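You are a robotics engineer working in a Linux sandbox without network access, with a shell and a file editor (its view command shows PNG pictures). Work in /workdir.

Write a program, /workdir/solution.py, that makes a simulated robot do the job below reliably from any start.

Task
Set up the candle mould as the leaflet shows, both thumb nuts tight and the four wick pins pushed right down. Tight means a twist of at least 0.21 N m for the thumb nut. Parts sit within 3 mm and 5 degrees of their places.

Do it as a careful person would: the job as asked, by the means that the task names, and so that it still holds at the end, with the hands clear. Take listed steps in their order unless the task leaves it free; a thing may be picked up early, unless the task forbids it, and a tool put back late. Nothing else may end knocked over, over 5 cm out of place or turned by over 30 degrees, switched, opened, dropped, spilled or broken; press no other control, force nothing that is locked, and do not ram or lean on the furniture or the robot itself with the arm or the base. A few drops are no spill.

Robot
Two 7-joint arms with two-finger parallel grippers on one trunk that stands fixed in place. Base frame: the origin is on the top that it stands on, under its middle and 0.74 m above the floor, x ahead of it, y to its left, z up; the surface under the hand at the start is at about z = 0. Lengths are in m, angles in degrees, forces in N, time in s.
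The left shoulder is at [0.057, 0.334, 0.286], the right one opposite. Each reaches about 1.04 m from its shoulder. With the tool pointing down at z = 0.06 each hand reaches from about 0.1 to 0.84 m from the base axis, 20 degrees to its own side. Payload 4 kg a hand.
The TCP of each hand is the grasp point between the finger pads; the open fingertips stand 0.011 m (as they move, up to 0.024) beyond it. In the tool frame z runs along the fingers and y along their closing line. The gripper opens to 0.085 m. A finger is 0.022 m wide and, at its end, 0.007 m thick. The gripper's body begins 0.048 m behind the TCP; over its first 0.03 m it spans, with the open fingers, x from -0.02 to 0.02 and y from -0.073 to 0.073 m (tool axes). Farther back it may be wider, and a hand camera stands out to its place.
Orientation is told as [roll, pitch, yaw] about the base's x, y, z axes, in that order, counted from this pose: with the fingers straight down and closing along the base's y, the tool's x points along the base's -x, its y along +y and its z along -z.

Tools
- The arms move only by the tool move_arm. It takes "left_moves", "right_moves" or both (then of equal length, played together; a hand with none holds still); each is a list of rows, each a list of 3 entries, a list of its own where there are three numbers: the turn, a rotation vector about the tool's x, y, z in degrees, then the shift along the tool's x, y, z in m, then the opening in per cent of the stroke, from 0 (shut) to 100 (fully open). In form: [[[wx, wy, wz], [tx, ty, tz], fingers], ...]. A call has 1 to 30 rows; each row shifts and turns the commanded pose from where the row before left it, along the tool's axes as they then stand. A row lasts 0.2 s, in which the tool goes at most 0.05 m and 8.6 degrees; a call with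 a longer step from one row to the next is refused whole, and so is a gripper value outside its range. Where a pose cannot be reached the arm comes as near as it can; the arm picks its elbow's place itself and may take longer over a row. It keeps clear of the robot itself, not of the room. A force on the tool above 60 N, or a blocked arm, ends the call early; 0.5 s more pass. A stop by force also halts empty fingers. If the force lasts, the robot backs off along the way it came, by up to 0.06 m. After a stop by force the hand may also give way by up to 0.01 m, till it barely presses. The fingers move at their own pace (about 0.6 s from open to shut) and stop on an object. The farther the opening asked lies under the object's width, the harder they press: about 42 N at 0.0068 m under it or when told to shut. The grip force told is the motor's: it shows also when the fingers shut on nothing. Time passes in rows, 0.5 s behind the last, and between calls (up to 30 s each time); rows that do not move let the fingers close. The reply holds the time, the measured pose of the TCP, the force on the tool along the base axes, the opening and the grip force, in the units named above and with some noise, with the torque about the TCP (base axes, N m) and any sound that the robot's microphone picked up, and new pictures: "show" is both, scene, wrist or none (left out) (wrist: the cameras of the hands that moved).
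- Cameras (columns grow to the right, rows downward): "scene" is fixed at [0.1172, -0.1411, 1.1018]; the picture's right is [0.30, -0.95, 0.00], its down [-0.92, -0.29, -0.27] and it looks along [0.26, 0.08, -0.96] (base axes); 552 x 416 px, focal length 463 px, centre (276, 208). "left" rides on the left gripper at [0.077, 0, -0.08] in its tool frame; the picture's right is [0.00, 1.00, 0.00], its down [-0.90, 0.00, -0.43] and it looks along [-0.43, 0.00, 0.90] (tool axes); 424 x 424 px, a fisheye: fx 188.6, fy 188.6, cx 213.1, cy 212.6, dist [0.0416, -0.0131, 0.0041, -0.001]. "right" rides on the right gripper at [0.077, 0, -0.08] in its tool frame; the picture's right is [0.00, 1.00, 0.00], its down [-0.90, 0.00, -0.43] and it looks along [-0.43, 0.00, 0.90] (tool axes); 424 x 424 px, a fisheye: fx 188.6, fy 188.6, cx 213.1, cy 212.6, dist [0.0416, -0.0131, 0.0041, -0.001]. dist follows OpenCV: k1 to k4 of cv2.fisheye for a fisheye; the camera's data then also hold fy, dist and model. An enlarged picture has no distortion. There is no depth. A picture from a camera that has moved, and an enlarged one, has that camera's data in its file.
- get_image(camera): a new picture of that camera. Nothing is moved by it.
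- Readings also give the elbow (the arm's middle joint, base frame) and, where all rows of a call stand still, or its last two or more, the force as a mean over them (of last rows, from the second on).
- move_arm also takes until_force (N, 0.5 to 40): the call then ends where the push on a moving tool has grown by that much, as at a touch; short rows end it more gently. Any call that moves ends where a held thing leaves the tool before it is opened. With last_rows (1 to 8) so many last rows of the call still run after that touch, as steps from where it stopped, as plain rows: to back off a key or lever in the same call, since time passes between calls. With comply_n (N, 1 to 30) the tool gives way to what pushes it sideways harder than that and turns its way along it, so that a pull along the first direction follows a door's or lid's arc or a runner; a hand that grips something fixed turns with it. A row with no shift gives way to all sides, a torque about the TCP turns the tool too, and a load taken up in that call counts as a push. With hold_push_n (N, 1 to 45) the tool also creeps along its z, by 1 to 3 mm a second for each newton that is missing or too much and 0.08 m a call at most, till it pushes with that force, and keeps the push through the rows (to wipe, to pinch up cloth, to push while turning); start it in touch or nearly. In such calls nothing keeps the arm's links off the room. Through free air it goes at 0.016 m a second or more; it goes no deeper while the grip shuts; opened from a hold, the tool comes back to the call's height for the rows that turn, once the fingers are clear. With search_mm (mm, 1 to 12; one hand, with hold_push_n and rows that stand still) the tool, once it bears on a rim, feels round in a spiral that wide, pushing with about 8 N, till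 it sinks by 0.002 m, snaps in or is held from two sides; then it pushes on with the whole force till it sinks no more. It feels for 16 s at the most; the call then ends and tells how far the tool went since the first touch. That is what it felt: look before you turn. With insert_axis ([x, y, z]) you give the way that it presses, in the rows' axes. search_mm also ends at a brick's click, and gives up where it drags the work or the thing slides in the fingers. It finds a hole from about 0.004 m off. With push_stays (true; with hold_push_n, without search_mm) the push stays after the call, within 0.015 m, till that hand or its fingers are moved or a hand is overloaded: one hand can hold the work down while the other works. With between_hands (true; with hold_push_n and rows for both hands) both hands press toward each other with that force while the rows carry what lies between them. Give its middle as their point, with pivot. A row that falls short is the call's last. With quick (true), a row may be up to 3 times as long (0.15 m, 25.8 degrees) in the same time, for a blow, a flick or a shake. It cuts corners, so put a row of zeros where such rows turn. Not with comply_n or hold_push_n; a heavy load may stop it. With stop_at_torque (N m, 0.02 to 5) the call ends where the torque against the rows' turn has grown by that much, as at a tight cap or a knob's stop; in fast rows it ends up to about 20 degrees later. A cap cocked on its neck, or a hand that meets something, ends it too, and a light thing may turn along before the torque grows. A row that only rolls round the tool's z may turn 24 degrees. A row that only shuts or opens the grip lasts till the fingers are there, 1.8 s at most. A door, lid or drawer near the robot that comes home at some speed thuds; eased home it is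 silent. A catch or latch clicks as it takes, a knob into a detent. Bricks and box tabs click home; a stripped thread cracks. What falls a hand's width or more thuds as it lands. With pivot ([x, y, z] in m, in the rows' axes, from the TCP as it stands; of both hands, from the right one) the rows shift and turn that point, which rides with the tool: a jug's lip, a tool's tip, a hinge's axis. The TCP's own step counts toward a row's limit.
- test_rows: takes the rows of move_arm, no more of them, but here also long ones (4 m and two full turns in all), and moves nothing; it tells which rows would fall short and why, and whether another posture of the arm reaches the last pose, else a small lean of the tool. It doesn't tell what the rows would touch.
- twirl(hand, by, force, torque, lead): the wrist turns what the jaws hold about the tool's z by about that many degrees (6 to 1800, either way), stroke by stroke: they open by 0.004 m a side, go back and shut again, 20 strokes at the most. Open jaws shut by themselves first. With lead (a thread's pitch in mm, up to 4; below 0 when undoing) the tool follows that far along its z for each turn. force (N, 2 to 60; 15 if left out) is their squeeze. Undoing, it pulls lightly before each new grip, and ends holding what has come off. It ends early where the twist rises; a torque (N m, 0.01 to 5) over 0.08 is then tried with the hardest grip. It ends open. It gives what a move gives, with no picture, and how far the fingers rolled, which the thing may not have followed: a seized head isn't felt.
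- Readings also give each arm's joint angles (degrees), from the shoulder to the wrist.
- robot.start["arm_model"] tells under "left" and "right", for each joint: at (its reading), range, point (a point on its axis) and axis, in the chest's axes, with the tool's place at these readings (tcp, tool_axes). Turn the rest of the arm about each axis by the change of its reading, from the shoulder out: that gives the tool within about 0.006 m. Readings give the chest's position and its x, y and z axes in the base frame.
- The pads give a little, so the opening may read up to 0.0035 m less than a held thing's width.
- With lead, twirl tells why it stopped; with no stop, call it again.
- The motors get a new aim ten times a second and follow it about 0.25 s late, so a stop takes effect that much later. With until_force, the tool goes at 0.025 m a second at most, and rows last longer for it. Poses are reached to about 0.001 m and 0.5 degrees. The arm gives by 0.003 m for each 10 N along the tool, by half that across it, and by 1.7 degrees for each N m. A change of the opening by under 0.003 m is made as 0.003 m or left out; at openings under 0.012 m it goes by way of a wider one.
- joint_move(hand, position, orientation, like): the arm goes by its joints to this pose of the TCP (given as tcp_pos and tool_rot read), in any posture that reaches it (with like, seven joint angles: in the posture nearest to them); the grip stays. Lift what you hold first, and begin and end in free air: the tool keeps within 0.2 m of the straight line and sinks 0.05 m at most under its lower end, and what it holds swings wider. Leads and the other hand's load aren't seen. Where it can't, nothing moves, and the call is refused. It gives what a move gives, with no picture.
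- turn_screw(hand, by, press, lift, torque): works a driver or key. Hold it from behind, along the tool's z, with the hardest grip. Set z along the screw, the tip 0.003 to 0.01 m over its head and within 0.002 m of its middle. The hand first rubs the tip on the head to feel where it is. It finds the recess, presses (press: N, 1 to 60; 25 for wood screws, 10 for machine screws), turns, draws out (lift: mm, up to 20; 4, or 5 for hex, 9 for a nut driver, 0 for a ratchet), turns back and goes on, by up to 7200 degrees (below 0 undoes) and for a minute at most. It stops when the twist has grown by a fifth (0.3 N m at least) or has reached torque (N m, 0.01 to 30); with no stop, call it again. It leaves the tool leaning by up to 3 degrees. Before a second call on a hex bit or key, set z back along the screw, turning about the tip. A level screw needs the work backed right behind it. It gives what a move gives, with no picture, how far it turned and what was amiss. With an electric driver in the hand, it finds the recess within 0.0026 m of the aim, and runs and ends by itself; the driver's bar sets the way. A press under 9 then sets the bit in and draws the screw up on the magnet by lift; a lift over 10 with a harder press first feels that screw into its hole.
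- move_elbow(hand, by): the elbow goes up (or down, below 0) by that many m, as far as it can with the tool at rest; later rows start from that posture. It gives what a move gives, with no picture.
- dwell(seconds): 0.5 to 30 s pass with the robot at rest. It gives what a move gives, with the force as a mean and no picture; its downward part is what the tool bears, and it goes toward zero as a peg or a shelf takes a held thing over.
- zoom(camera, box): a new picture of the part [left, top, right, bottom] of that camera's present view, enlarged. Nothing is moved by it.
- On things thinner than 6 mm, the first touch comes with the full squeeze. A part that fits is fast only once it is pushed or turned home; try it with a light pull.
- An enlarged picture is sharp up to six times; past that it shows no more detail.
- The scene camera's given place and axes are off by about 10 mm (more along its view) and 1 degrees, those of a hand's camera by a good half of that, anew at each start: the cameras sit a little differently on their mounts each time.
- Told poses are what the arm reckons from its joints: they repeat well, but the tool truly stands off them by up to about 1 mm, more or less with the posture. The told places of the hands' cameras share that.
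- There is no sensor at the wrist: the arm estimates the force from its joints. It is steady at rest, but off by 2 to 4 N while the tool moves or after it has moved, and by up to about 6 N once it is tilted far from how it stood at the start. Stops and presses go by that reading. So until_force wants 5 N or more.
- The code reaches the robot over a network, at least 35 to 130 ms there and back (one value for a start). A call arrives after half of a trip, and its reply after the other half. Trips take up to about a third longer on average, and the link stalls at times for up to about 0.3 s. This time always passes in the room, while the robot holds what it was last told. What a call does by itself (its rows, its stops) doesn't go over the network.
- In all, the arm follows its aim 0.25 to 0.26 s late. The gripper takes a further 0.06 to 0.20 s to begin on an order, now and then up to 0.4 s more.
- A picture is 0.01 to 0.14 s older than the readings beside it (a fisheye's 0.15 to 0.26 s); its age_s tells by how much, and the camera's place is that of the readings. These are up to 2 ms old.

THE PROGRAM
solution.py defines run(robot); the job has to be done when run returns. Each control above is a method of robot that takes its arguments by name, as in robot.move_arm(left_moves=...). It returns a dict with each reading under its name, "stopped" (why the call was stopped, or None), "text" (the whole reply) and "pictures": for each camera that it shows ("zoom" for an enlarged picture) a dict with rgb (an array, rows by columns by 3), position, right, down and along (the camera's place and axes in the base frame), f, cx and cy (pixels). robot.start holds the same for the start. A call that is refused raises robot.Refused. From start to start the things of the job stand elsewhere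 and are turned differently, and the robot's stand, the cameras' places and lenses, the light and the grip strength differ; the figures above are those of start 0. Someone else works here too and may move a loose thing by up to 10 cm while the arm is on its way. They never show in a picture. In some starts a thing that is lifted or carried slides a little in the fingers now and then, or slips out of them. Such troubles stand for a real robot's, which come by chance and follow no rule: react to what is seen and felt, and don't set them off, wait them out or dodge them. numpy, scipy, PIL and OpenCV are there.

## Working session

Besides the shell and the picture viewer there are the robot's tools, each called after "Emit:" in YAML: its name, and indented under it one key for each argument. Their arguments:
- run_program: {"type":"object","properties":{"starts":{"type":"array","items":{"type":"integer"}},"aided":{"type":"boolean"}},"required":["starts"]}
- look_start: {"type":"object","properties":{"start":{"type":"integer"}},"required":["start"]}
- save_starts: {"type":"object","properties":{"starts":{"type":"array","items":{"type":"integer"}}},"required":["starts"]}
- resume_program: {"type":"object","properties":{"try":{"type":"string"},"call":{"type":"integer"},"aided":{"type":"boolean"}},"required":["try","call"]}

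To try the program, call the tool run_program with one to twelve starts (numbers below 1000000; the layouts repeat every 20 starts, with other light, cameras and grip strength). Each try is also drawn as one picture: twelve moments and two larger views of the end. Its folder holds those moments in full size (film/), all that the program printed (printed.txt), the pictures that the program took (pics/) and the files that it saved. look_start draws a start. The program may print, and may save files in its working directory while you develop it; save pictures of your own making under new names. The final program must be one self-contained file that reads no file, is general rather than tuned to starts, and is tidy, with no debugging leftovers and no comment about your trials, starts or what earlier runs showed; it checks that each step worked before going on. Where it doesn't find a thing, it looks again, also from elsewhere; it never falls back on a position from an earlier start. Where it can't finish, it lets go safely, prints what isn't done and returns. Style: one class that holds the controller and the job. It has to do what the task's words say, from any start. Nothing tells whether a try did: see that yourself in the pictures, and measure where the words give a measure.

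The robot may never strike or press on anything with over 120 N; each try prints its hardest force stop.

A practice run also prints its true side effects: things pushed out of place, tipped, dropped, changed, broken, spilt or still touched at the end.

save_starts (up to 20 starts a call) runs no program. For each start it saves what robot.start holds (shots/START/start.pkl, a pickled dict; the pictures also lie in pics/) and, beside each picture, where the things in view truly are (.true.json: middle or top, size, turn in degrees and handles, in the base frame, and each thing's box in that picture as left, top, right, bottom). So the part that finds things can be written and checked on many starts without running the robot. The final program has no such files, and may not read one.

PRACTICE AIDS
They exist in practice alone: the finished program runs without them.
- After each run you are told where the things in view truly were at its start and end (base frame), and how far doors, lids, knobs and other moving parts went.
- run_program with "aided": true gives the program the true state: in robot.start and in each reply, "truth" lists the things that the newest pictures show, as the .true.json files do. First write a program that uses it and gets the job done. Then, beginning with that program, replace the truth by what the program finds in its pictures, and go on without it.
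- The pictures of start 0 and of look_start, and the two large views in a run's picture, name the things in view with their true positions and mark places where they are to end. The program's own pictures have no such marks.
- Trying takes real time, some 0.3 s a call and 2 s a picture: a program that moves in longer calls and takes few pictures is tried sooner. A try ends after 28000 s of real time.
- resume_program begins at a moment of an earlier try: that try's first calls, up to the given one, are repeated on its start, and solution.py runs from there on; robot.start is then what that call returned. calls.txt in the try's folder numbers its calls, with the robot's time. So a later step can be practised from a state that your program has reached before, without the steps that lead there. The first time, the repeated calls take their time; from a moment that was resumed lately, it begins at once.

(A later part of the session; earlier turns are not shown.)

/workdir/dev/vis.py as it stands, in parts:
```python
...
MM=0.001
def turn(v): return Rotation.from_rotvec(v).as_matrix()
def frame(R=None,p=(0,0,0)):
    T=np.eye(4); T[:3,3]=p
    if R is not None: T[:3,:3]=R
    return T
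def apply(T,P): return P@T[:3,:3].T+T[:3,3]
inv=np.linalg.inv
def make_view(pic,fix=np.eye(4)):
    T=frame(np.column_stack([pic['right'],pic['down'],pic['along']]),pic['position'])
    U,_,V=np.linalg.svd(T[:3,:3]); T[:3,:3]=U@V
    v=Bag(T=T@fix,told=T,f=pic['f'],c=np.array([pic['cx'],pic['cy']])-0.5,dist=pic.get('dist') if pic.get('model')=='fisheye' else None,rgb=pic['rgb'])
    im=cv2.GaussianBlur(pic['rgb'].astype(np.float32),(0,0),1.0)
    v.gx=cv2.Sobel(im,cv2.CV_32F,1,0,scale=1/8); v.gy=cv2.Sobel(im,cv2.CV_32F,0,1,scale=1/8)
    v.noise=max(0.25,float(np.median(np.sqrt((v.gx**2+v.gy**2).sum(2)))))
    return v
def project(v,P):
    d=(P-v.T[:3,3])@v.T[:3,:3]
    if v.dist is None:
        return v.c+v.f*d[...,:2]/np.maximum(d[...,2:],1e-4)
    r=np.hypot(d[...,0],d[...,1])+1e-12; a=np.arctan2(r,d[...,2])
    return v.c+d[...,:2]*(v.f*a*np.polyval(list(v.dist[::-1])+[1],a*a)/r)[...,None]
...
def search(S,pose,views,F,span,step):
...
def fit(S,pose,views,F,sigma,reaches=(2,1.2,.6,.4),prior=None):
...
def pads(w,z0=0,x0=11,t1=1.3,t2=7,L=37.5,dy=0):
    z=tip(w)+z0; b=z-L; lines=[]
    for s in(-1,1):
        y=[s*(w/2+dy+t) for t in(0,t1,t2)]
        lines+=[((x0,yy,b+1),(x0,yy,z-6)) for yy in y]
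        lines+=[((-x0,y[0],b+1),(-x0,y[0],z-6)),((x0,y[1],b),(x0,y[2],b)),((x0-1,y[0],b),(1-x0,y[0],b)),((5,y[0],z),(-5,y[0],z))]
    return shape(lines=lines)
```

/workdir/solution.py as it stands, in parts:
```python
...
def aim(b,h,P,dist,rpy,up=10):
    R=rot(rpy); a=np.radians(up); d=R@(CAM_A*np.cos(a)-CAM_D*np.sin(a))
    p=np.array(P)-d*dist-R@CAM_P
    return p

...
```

View /workdir/v/a.png

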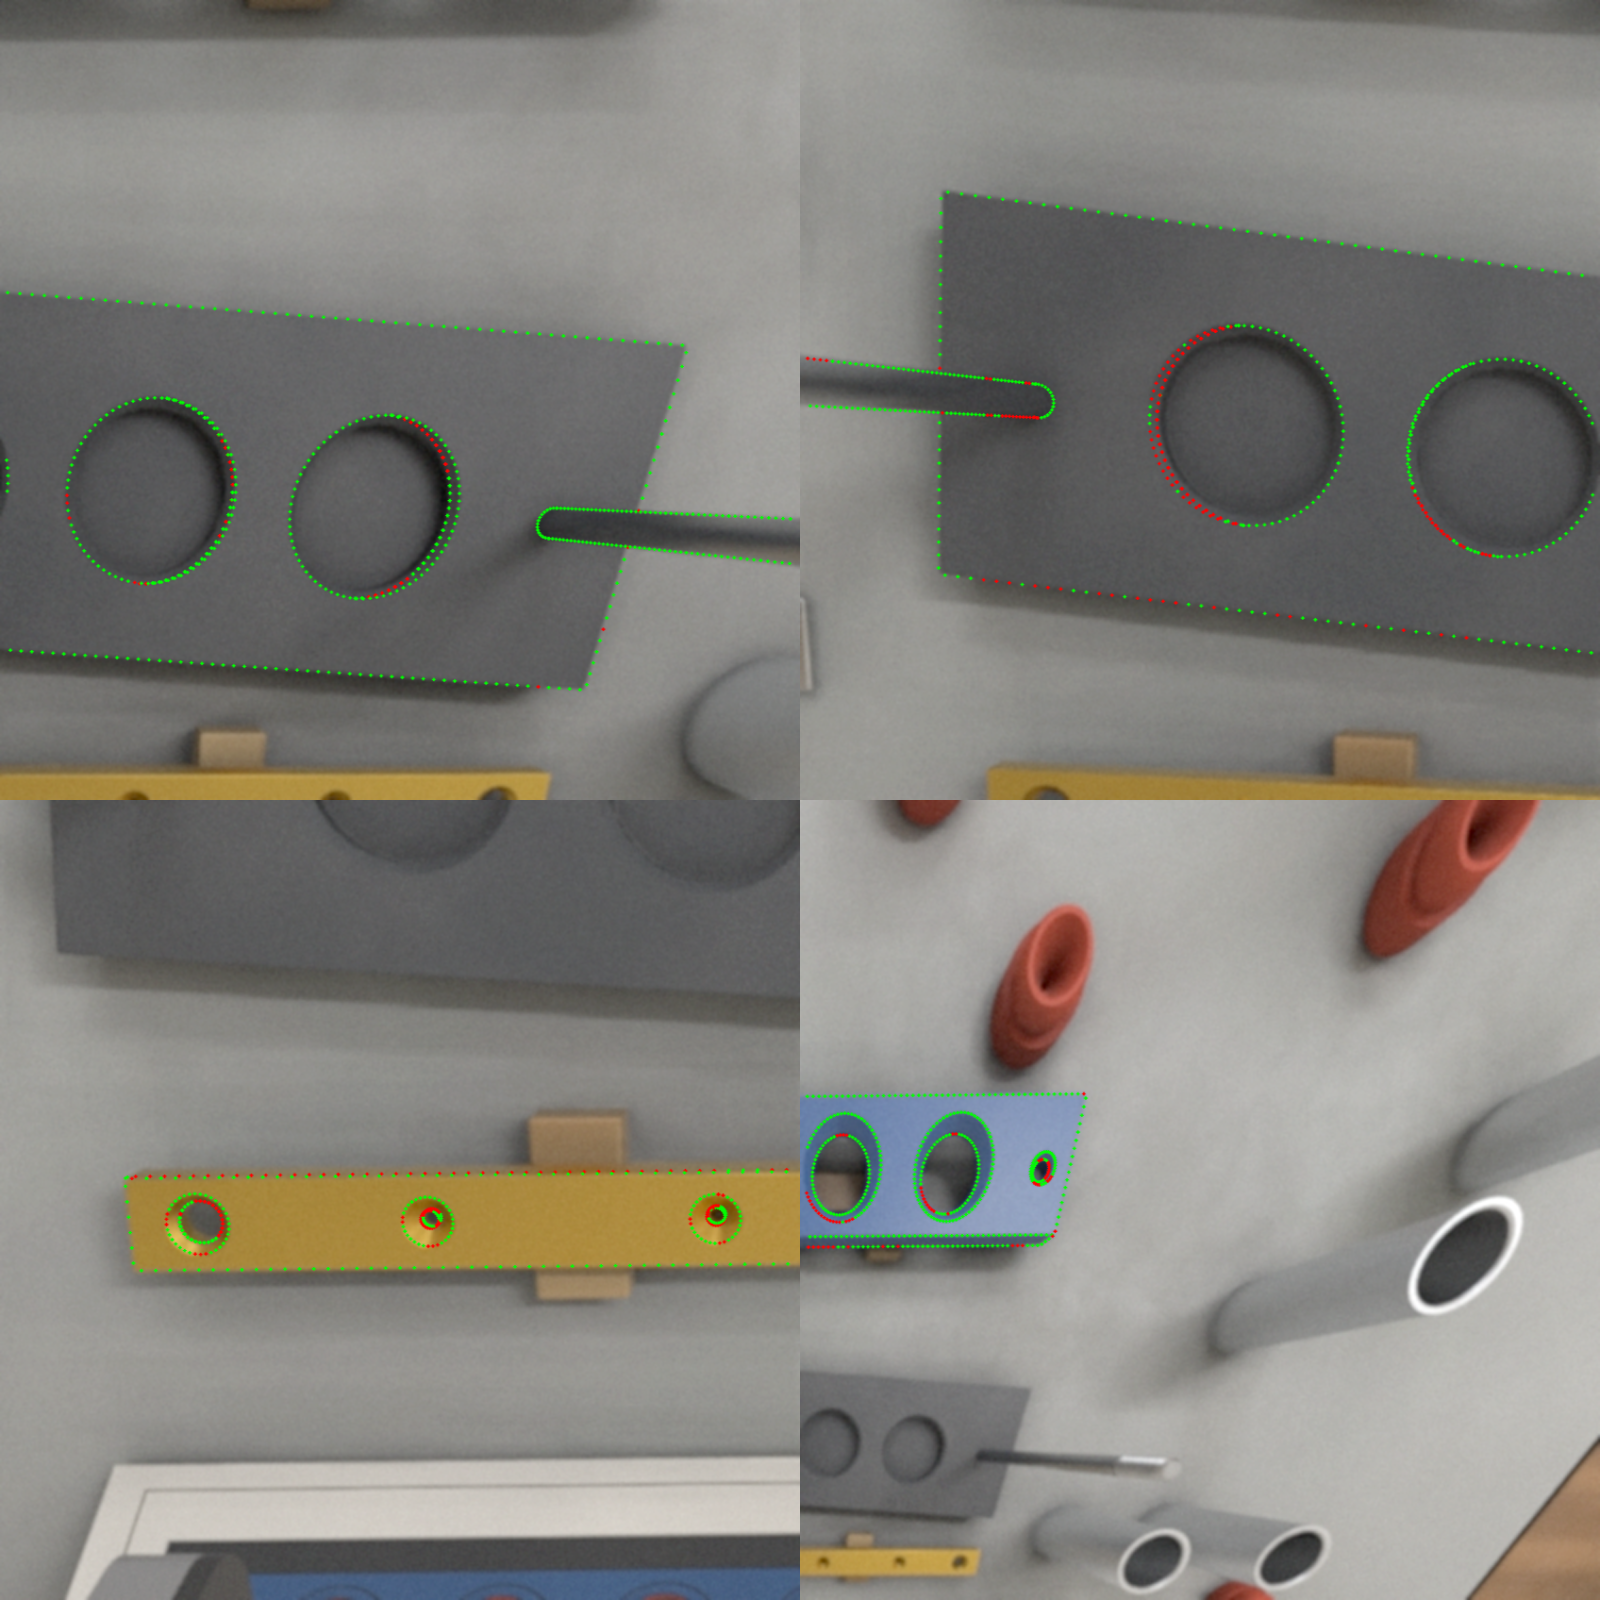

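```bash
cd /workdir; cat > dev/ctl0.py <<'E'
DOWN=np.diag([-1.,1,-1])
CAMERA=frame(np.array([[0,-.9022,-.4312],[1,0,0],[0,-.4312,.9022]]),[.077,0,-.08])
def attitude(yaw,tilt=0,roll=0): return Rotation.from_euler('xyz',[roll,tilt,yaw],degrees=True).as_matrix()@DOWN
def rotvec(R): return Rotation.from_matrix(R).as_rotvec()
class C:
    def __init__(s,robot):
        s.robot=robot; s.now=dict(robot.start); s.fix={a:np.eye(4) for a in('left','right')}
        s.aim={a:s.tool(a) for a in s.fix}; s.grip={a:100. for a in s.fix}
        s.lens={a:robot.start['pictures'][a] for a in s.fix}
        s.chain={}
        for a in s.fix:
            m=robot.start['arm_model'][a]; chest=np.array(robot.start['chest position'])
            ax=np.array(m['axis']); ax/=np.linalg.norm(ax,axis=1)[:,None]
            s.chain[a]=Bag(at=np.radians(m['at']),lim=np.radians(m['range']),point=np.array(m['point'])+chest,axis=ax,tool=s.tool(a),K=np.cross(np.eye(3)[None],ax[:,None]))
        s.n=0
    def call(s,name,**kw):
        r=getattr(s.robot,name)(**kw); s.now.update(r); return r
    def tool(s,a): return frame(Rotation.from_euler('xyz',s.now[a+'_tool_rot'],degrees=True).as_matrix()@DOWN,s.now[a+'_tcp_pos'])
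    def fk(s,a,q):
        c=s.chain[a]; d=(q-c.at)[:,None,None]; Rs=np.eye(3)+np.sin(d)*c.K+(1-np.cos(d))*c.K@c.K
        R,t=np.eye(3),np.zeros(3); P,A=np.zeros((7,3)),np.zeros((7,3))
        for i in range(7):
            P[i],A[i]=R@c.point[i]+t,R@c.axis[i]; R=R@Rs[i]; t=P[i]-R@c.point[i]
        return frame(R,t)@c.tool,P,A
    def ik(s,a,T,swivel=0):
        c=s.chain[a]; w=T[:3,3]-.31*T[:3,2]-c.point[1]; d=np.linalg.norm(w)
        if not .26<d<.725: return None
        up=np.arccos((.421**2+d*d-.314**2)/(2*.421*d)); bend=np.pi-np.arccos((.421**2+.314**2-d*d)/(2*.421*.314))
        q=np.array([np.arctan2(w[1],w[0])*c.axis[0][2],np.arccos(w[2]/d)-up,np.radians(swivel),bend,0,1.,0])
        free=[0,1,3,4,5]
        for i in range(40):
            F,P,A=s.fk(a,q); z=F[:3,2]
            e=np.concatenate([T[:3,3]-.31*T[:3,2]-F[:3,3]+.31*z,.3*(T[:3,2]-z)])
            if np.linalg.norm(e)<1e-4: break
            J=np.hstack([np.cross(A,F[:3,3]-.31*z-P),.3*np.cross(A,z)])[free].T
            dq=np.linalg.solve(J.T@J+1e-4*np.eye(5),J.T@e); q[free]+=dq/max(1,abs(dq).max()/.4)
        else: return None
        q[6]=np.arctan2(np.cross(F[:3,0],T[:3,0])@A[6],F[:3,0]@T[:3,0])
        return q
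    def jump(s,a,T,q=None):
        q=s.ik(a,T) if q is None else q; t=s.now['time_s']
        r=s.call('joint_move',hand=a,position=T[:3,3].tolist(),orientation=Rotation.from_matrix(T[:3,:3]@DOWN).as_euler('xyz',degrees=True).tolist(),like=np.degrees(q).tolist())
        s.aim[a]=T; e=inv(T)@s.tool(a)
        print('jump',a,np.round(T[:3,3],3),'dq',np.round(np.array(r[a+'_joint angles'])-np.degrees(q)),'q',r[a+'_joint angles'],'err',np.round(e[:3,3]*1000,1),'dt %.1f'%(r['time_s']-t),r['stopped'])
    def rows(s,a,T,step=.04):
        D=inv(s.aim[a])@T; w=rotvec(D[:3,:3]); n=max(1,int(np.ceil(max(np.linalg.norm(D[:3,3])/step,np.linalg.norm(w)/.14))))
        return [[np.degrees(w/n).tolist(),(turn(-w*i/n)@D[:3,3]/n).tolist(),s.grip[a]] for i in range(n)]
    def move(s,a,T,step=.04,rest=2,**kw):
        r=s.call('move_arm',**{a+'_moves':s.rows(a,T,step)+[[[0,0,0],[0,0,0],s.grip[a]]]*rest},**kw)
        e=inv(T)@s.tool(a); s.aim[a]=T if not r['stopped'] and np.linalg.norm(e[:3,3])<.0015 else s.tool(a)
        print('move',a,np.round(T[:3,3],4),'->',r[a+'_tcp_pos'],r[a+'_tool_rot'],'F',r[a+'_force'],'M',r[a+'_wrist_torque'],'w',r[a+'_width'],r[a+'_gripper_force'],'t',r['time_s'],r['stopped'],r.get('sound',''))
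        return r
    def fingers(s,a,w):
        s.grip[a]=float(np.clip(w/.085*100,0,100)); return s.move(a,s.aim[a],rest=0)
    def eye(s,a):
        L=s.lens[a]; return Bag(T=s.tool(a)@CAMERA@s.fix[a],f=L['f'],c=np.array([L['cx'],L['cy']])-.5,dist=L['dist'])
    def zoom(s,a,P,pad=.006,name=None):
        P=np.atleast_2d(P); e=s.eye(a); uv=project(e,P); m=pad*e.f/np.linalg.norm(P-e.T[:3,3],axis=1).min()
        lo,hi=uv.min(0)-m,uv.max(0)+m; c=(lo+hi)/2; r=max((hi-lo).max()/2,20)
        box=np.clip(np.round(np.concatenate([c-r,c+r])),0,424).astype(int).tolist()
        pic=s.robot.zoom(camera=a,box=box)['pictures']['zoom']
        if name: pickle.dump((pic,{k:v for k,v in s.now.items() if k not in('pictures','arm_model')},s.fix[a]),open(name+'.pkl','wb'))
        return make_view(pic,s.fix[a])
    def calibrate(s,a):
        T=s.tool(a); w=s.now[a+'_width']*1000; S=pads(w,.4,11,1.55,6.63,37.4,.05)
        vs=[s.zoom(a,apply(T,S.edges[S.edges[:,1]*k>0,:3]*MM),.011,name=f'cal{a}{k}') for k in(-1,1)]
        p=search(S,T,vs,frame(vs[0].T[:3,:3],T[:3,3]),[.014,.014,.014,0,0,0],[.001,.001,.002,1,1,1])
        r=fit(S,p,vs,T,[.01,.01,.01,.02,.02,.02],(1.2,.8,.5,.3,.3),prior=T)
        s.fix[a]=inv(vs[0].told)@T@inv(r.pose)@vs[0].T
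        print('cal',a,np.round(r.d[:3]*1000,2),np.round(np.degrees(r.d[3:]),2),r.match,r.rms)
    def see(s,a,P,dist,yaw,tilt,up=10):
        R=attitude(yaw,tilt); d=R@CAMERA[:3,:3]@[0,-np.sin(np.radians(up)),np.cos(np.radians(up))]
        return frame(R,np.array(P)-d*dist-R@CAMERA[:3,3])
def truth(s,name): return [t for t in s.robot.start['truth'] if t['name']==name]
E
(echo "import pickle,time"; cat dev/vis.py dev/ctl0.py; cat <<'E'
def run(robot):
    s=C(robot)
    def J(a,p,yaw=0,tilt=0): s.jump(a,frame(attitude(yaw,tilt),p))
    def shot(a,P,r,name,views):
        for k,(dist,yaw,tilt) in enumerate(views):
            T=s.see(a,P,dist,yaw,tilt); U=T.copy(); U[2,3]=0.22
            try:
                s.jump(a,U); s.move(a,T,rest=3); s.zoom(a,P,r,f'{name}{k}'); s.move(a,U,rest=0)
            except Exception as e: print('fail',name,k,repr(e))
    J('left',[0.35,0.55,0.3],60); 
    s.call('dwell',seconds=0.5); print(s.now['left_tcp_pos'],s.now['left_tool_rot'])
    s.calibrate('left')
    J('right',[0.35,-0.1,0.3],-60); s.call('dwell',seconds=0.5); s.calibrate('right')
    shot('right',[0.345,-0.25,0.005],0.05,'nutA',[(0.25,-60,10)])
    shot('right',[0.255,-0.23,0.005],0.05,'nutB',[(0.25,-90,10),(0.17,-150,-15)])
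    shot('right',[0.388,-0.139,0.02],0.035,'recess',[(0.17,-20,-15)])
    shot('right',[0.255,-0.16,0.02],0.045,'plate',[(0.17,-90,-15),(0.17,-180,0)])
    shot('right',[0.475,-0.165,0.02],0.04,'bar',[(0.2,-270,-10)])
    shot('right',[0.38,-0.186,0.155],0.02,'rod',[(0.15,-10,-20),(0.15,-100,-40)])
    shot('right',[0.441,-0.331,0.15],0.025,'pin',[(0.15,-10,-10),(0.15,-90,20)])
    shot('right',[0.441,-0.35,0.03],0.11,'rack',[(0.3,-10,-10),(0.3,-90,20)])
    J('right',[0.42,-0.05,0.36],0,-10); s.call('dwell',seconds=0.5); s.zoom('right',[0.6,-0.03,0.1],0.27,'leaf0')
    J('right',[0.35,-0.45,0.3],-60)
    shot('left',[0.517,0.338,0.013],0.028,'plug',[(0.16,20,-20),(0.16,120,20),(0.16,250,-10)])
    shot('left',[0.455,0.172,0.06],0.055,'tube',[(0.2,20,-15),(0.2,200,25)])
    J('left',[0.55,0.25,0.36],-30,-10); s.call('dwell',seconds=0.5); s.zoom('left',[0.62,0.05,0.1],0.22,'leaf1')
    J('left',[0.55,0.15,0.36],270,0); s.call('dwell',seconds=0.5); s.zoom('left',[0.62,0.05,0.1],0.22,'leaf2')
E
) > solution.py
```

```text
(no output)
```

Emit:
run_program:
  starts: [14]
  aided: true

```text
start 14: the program ran to its end; ended at 179 s after 90 calls; force stops 1, the hardest at 76 N; side effects: none; picture: runs/006_start14/film.png
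truly, at the start (base frame, m): mould base middle [0.388, -0.049, 0.083], turned 86.0 degrees; silicone plug middle [0.186, 0.076, 0.013], turned 60.0 degrees; mould tube middle [0.453, 0.255, 0.045], turned -154.0 degrees; wick pin middle [0.441, -0.292, 0.084], turned -90.0 degrees; silicone plug middle [0.151, 0.248, 0.013], turned -56.0 degrees; mould tube middle [0.314, 0.253, 0.045], turned -87.0 degrees; wick pin middle [0.441, -0.331, 0.084], turned -90.0 degrees; silicone plug middle [0.112, 0.014, 0.013], turned -48.0 degrees; mould tube middle [0.455, 0.172, 0.045], turned -64.0 degrees; wick pin middle [0.441, -0.37, 0.084], turned -90.0 degrees; silicone plug middle [0.517, 0.338, 0.013], turned -85.0 degrees; mould tube middle [0.236, 0.356, 0.045], turned 95.0 degrees; wick pin middle [0.441, -0.409, 0.084], turned -90.0 degrees; pouring plate middle [0.255, -0.05, 0.019], turned -90.0 degrees; pin guide bar middle [0.475, -0.05, 0.017], turned -90.0 degrees; spacer middle [0.447, -0.495, 0.01], turned -56.0 degrees
truly, at the end (base frame, m): mould base middle [0.388, -0.049, 0.083], turned 86.0 degrees; silicone plug middle [0.186, 0.076, 0.013], turned 60.0 degrees; mould tube middle [0.453, 0.255, 0.045], turned -154.0 degrees; wick pin middle [0.441, -0.292, 0.084], turned -90.0 degrees; silicone plug middle [0.151, 0.248, 0.013], turned -56.0 degrees; mould tube middle [0.314, 0.253, 0.045], turned -87.0 degrees; wick pin middle [0.441, -0.331, 0.084], turned -90.0 degrees; silicone plug middle [0.112, 0.014, 0.013], turned -48.0 degrees; mould tube middle [0.455, 0.172, 0.045], turned -64.0 degrees; wick pin middle [0.441, -0.37, 0.084], turned -90.0 degrees; silicone plug middle [0.517, 0.338, 0.013], turned -85.0 degrees; mould tube middle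 [0.236, 0.356, 0.045], turned 95.0 degrees; wick pin middle [0.441, -0.409, 0.084], turned -90.0 degrees; pouring plate middle [0.255, -0.05, 0.019], turned -90.0 degrees; pin guide bar middle [0.475, -0.05, 0.017], turned -90.0 degrees; spacer middle [0.447, -0.495, 0.01], turned -56.0 degrees
 err [-0.4 -0.5  0.6] dt 3.6 None
jump left [0.523 0.34  0.22 ] dq [-1.  0. -1. -0.  0.  0. -0.] q [3.2, 15.1, -1.0, 110.1, 13.8, 37.5, 146.3] err [-0.4 -0.4  0. ] dt 2.8 None
move left [0.5233 0.3403 0.0943] -> [0.5237, 0.3404, 0.0948] [0.1, -19.9, 20.0] F [0.9, 0.1, -0.7] M [-0.19, 0.17, -0.04] w 0.0851 0.1 t 122.4 None 
move left [0.5233 0.3403 0.22  ] -> [0.5231, 0.34, 0.2205] [0.0, -20.0, 20.0] F [1.2, 0.3, -0.3] M [-0.03, 0.17, -0.03] w 0.0851 0.1 t 123.9 None 
jump left [0.488 0.388 0.22 ] dq [ 1. -0.  2.  0. -1.  0.  1.] q [-20.8, 19.4, 1.5, 103.7, -24.6, 56.5, 95.8] err [0.  0.2 0. ] dt 3.4 None
move left [0.4883 0.3877 0.071 ] -> [0.4881, 0.3879, 0.071] [-0.1, 20.1, 120.0] F [2.3, 1.3, 0.5] M [-0.2, 0.4, -0.18] w 0.0851 0.1 t 129.3 None 
move left [0.4883 0.3877 0.22  ] -> [0.4877, 0.3874, 0.2197] [-0.1, 20.0, 120.0] F [1.3, 0.2, -1.0] M [-0.26, 0.41, 0.06] w 0.0851 0.1 t 130.9 None 
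jump left [0.51  0.319 0.22 ] dq [ 1. -0.  2.  0. -1. -0.  1.] q [-3.7, 26.2, 1.7, 89.8, -10.3, 68.4, -60.5] err [-0.1  0.   0.2] dt 8.6 None
move left [0.5099 0.3185 0.0919] -> [0.5097, 0.3191, 0.0919] [0.1, -9.8, -110.1] F [1.1, -0.7, 0.0] M [0.02, 0.19, -0.11] w 0.0851 0.2 t 141.5 None 
move left [0.5099 0.3185 0.22  ] -> [0.5096, 0.3188, 0.2201] [0.2, -9.7, -110.2] F [0.8, 0.1, -0.8] M [-0.14, 0.24, 0.0] w 0.0851 0.0 t 143.2 None 
jump left [0.449 0.17  0.22 ] dq [-2.  0. -2. -0.  1.  0. -1.] q [28.8, 14.4, -2.3, 109.4, 16.4, 47.9, 118.9] err [ 0.2  0.  -0.1] dt 9.8 None
move left [0.4488 0.1698 0.1749] -> [0.4489, 0.1697, 0.1754] [-0.1, -15.0, 20.0] F [0.5, 1.3, 0.4] M [-0.31, 0.08, 0.01] w 0.0851 0.0 t 154.6 None 
move left [0.4488 0.1698 0.22  ] -> [0.4488, 0.1696, 0.2208] [-0.2, -15.0, 20.1] F [2.1, 0.4, 0.0] M [-0.18, 0.33, 0.0] w 0.0851 0.0 t 155.7 None 
jump left [0.39  0.148 0.22 ] dq [ 3. -0.  3.  0. -1. -0.  1.] q [49.9, 8.8, 3.0, 120.9, 32.6, 45.0, -89.2] err [-0.3 -0.2 -0.3] dt 11.3 None
move left [0.3903 0.1485 0.1522] -> [0.3897, 0.1493, 0.1522] [0.0, 24.9, -159.9] F [2.6, 3.7, 1.5] M [-0.44, 0.27, 0.01] w 0.0851 0.1 t 168.6 None 
move left [0.3903 0.1485 0.22  ] -> [0.3901, 0.1483, 0.2204] [0.0, 24.9, -160.1] F [1.8, -0.4, 0.3] M [-0.26, 0.15, 0.15] w 0.0851 0.0 t 169.7 None 
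jump left [0.55 0.25 0.36] dq [ 3. -0.  4. -0. -1.  0.  1.] q [9.4, 18.4, 3.9, 75.2, -5.4, 77.4, -155.3] err [-0.3 -0.2 -0.3] dt 4.1 None
jump left [0.55 0.15 0.36] dq [-1.  0. -1. -0.  0.  0. -0.] q [19.3, 29.7, -1.2, 57.0, 0.3, 93.4, -110.2] err [-0.1 -0.2 -0.1] dt 3.2 None
```

```bash
cd /workdir; ls; ls runs runs/006_start14 | head -120
```

```text
dev
pics
runs
shots
solution.py
start0
t_truth.py
v
runs:
002_start0
003_start0
004_start0
005_start14
005_start3
006_start14

runs/006_start14:
bar0.pkl
calleft-1.pkl
calleft1.pkl
calls.txt
calright-1.pkl
calright1.pkl
film
film.png
leaf0.pkl
leaf1.pkl
leaf2.pkl
nutA0.pkl
nutB0.pkl
nutB1.pkl
pics
pin0.pkl
pin1.pkl
plate0.pkl
plate1.pkl
plug0.pkl
plug1.pkl
plug2.pkl
printed.txt
rack0.pkl
rack1.pkl
recess0.pkl
rod0.pkl
rod1.pkl
solution.py
tube0.pkl
tube1.pkl
```

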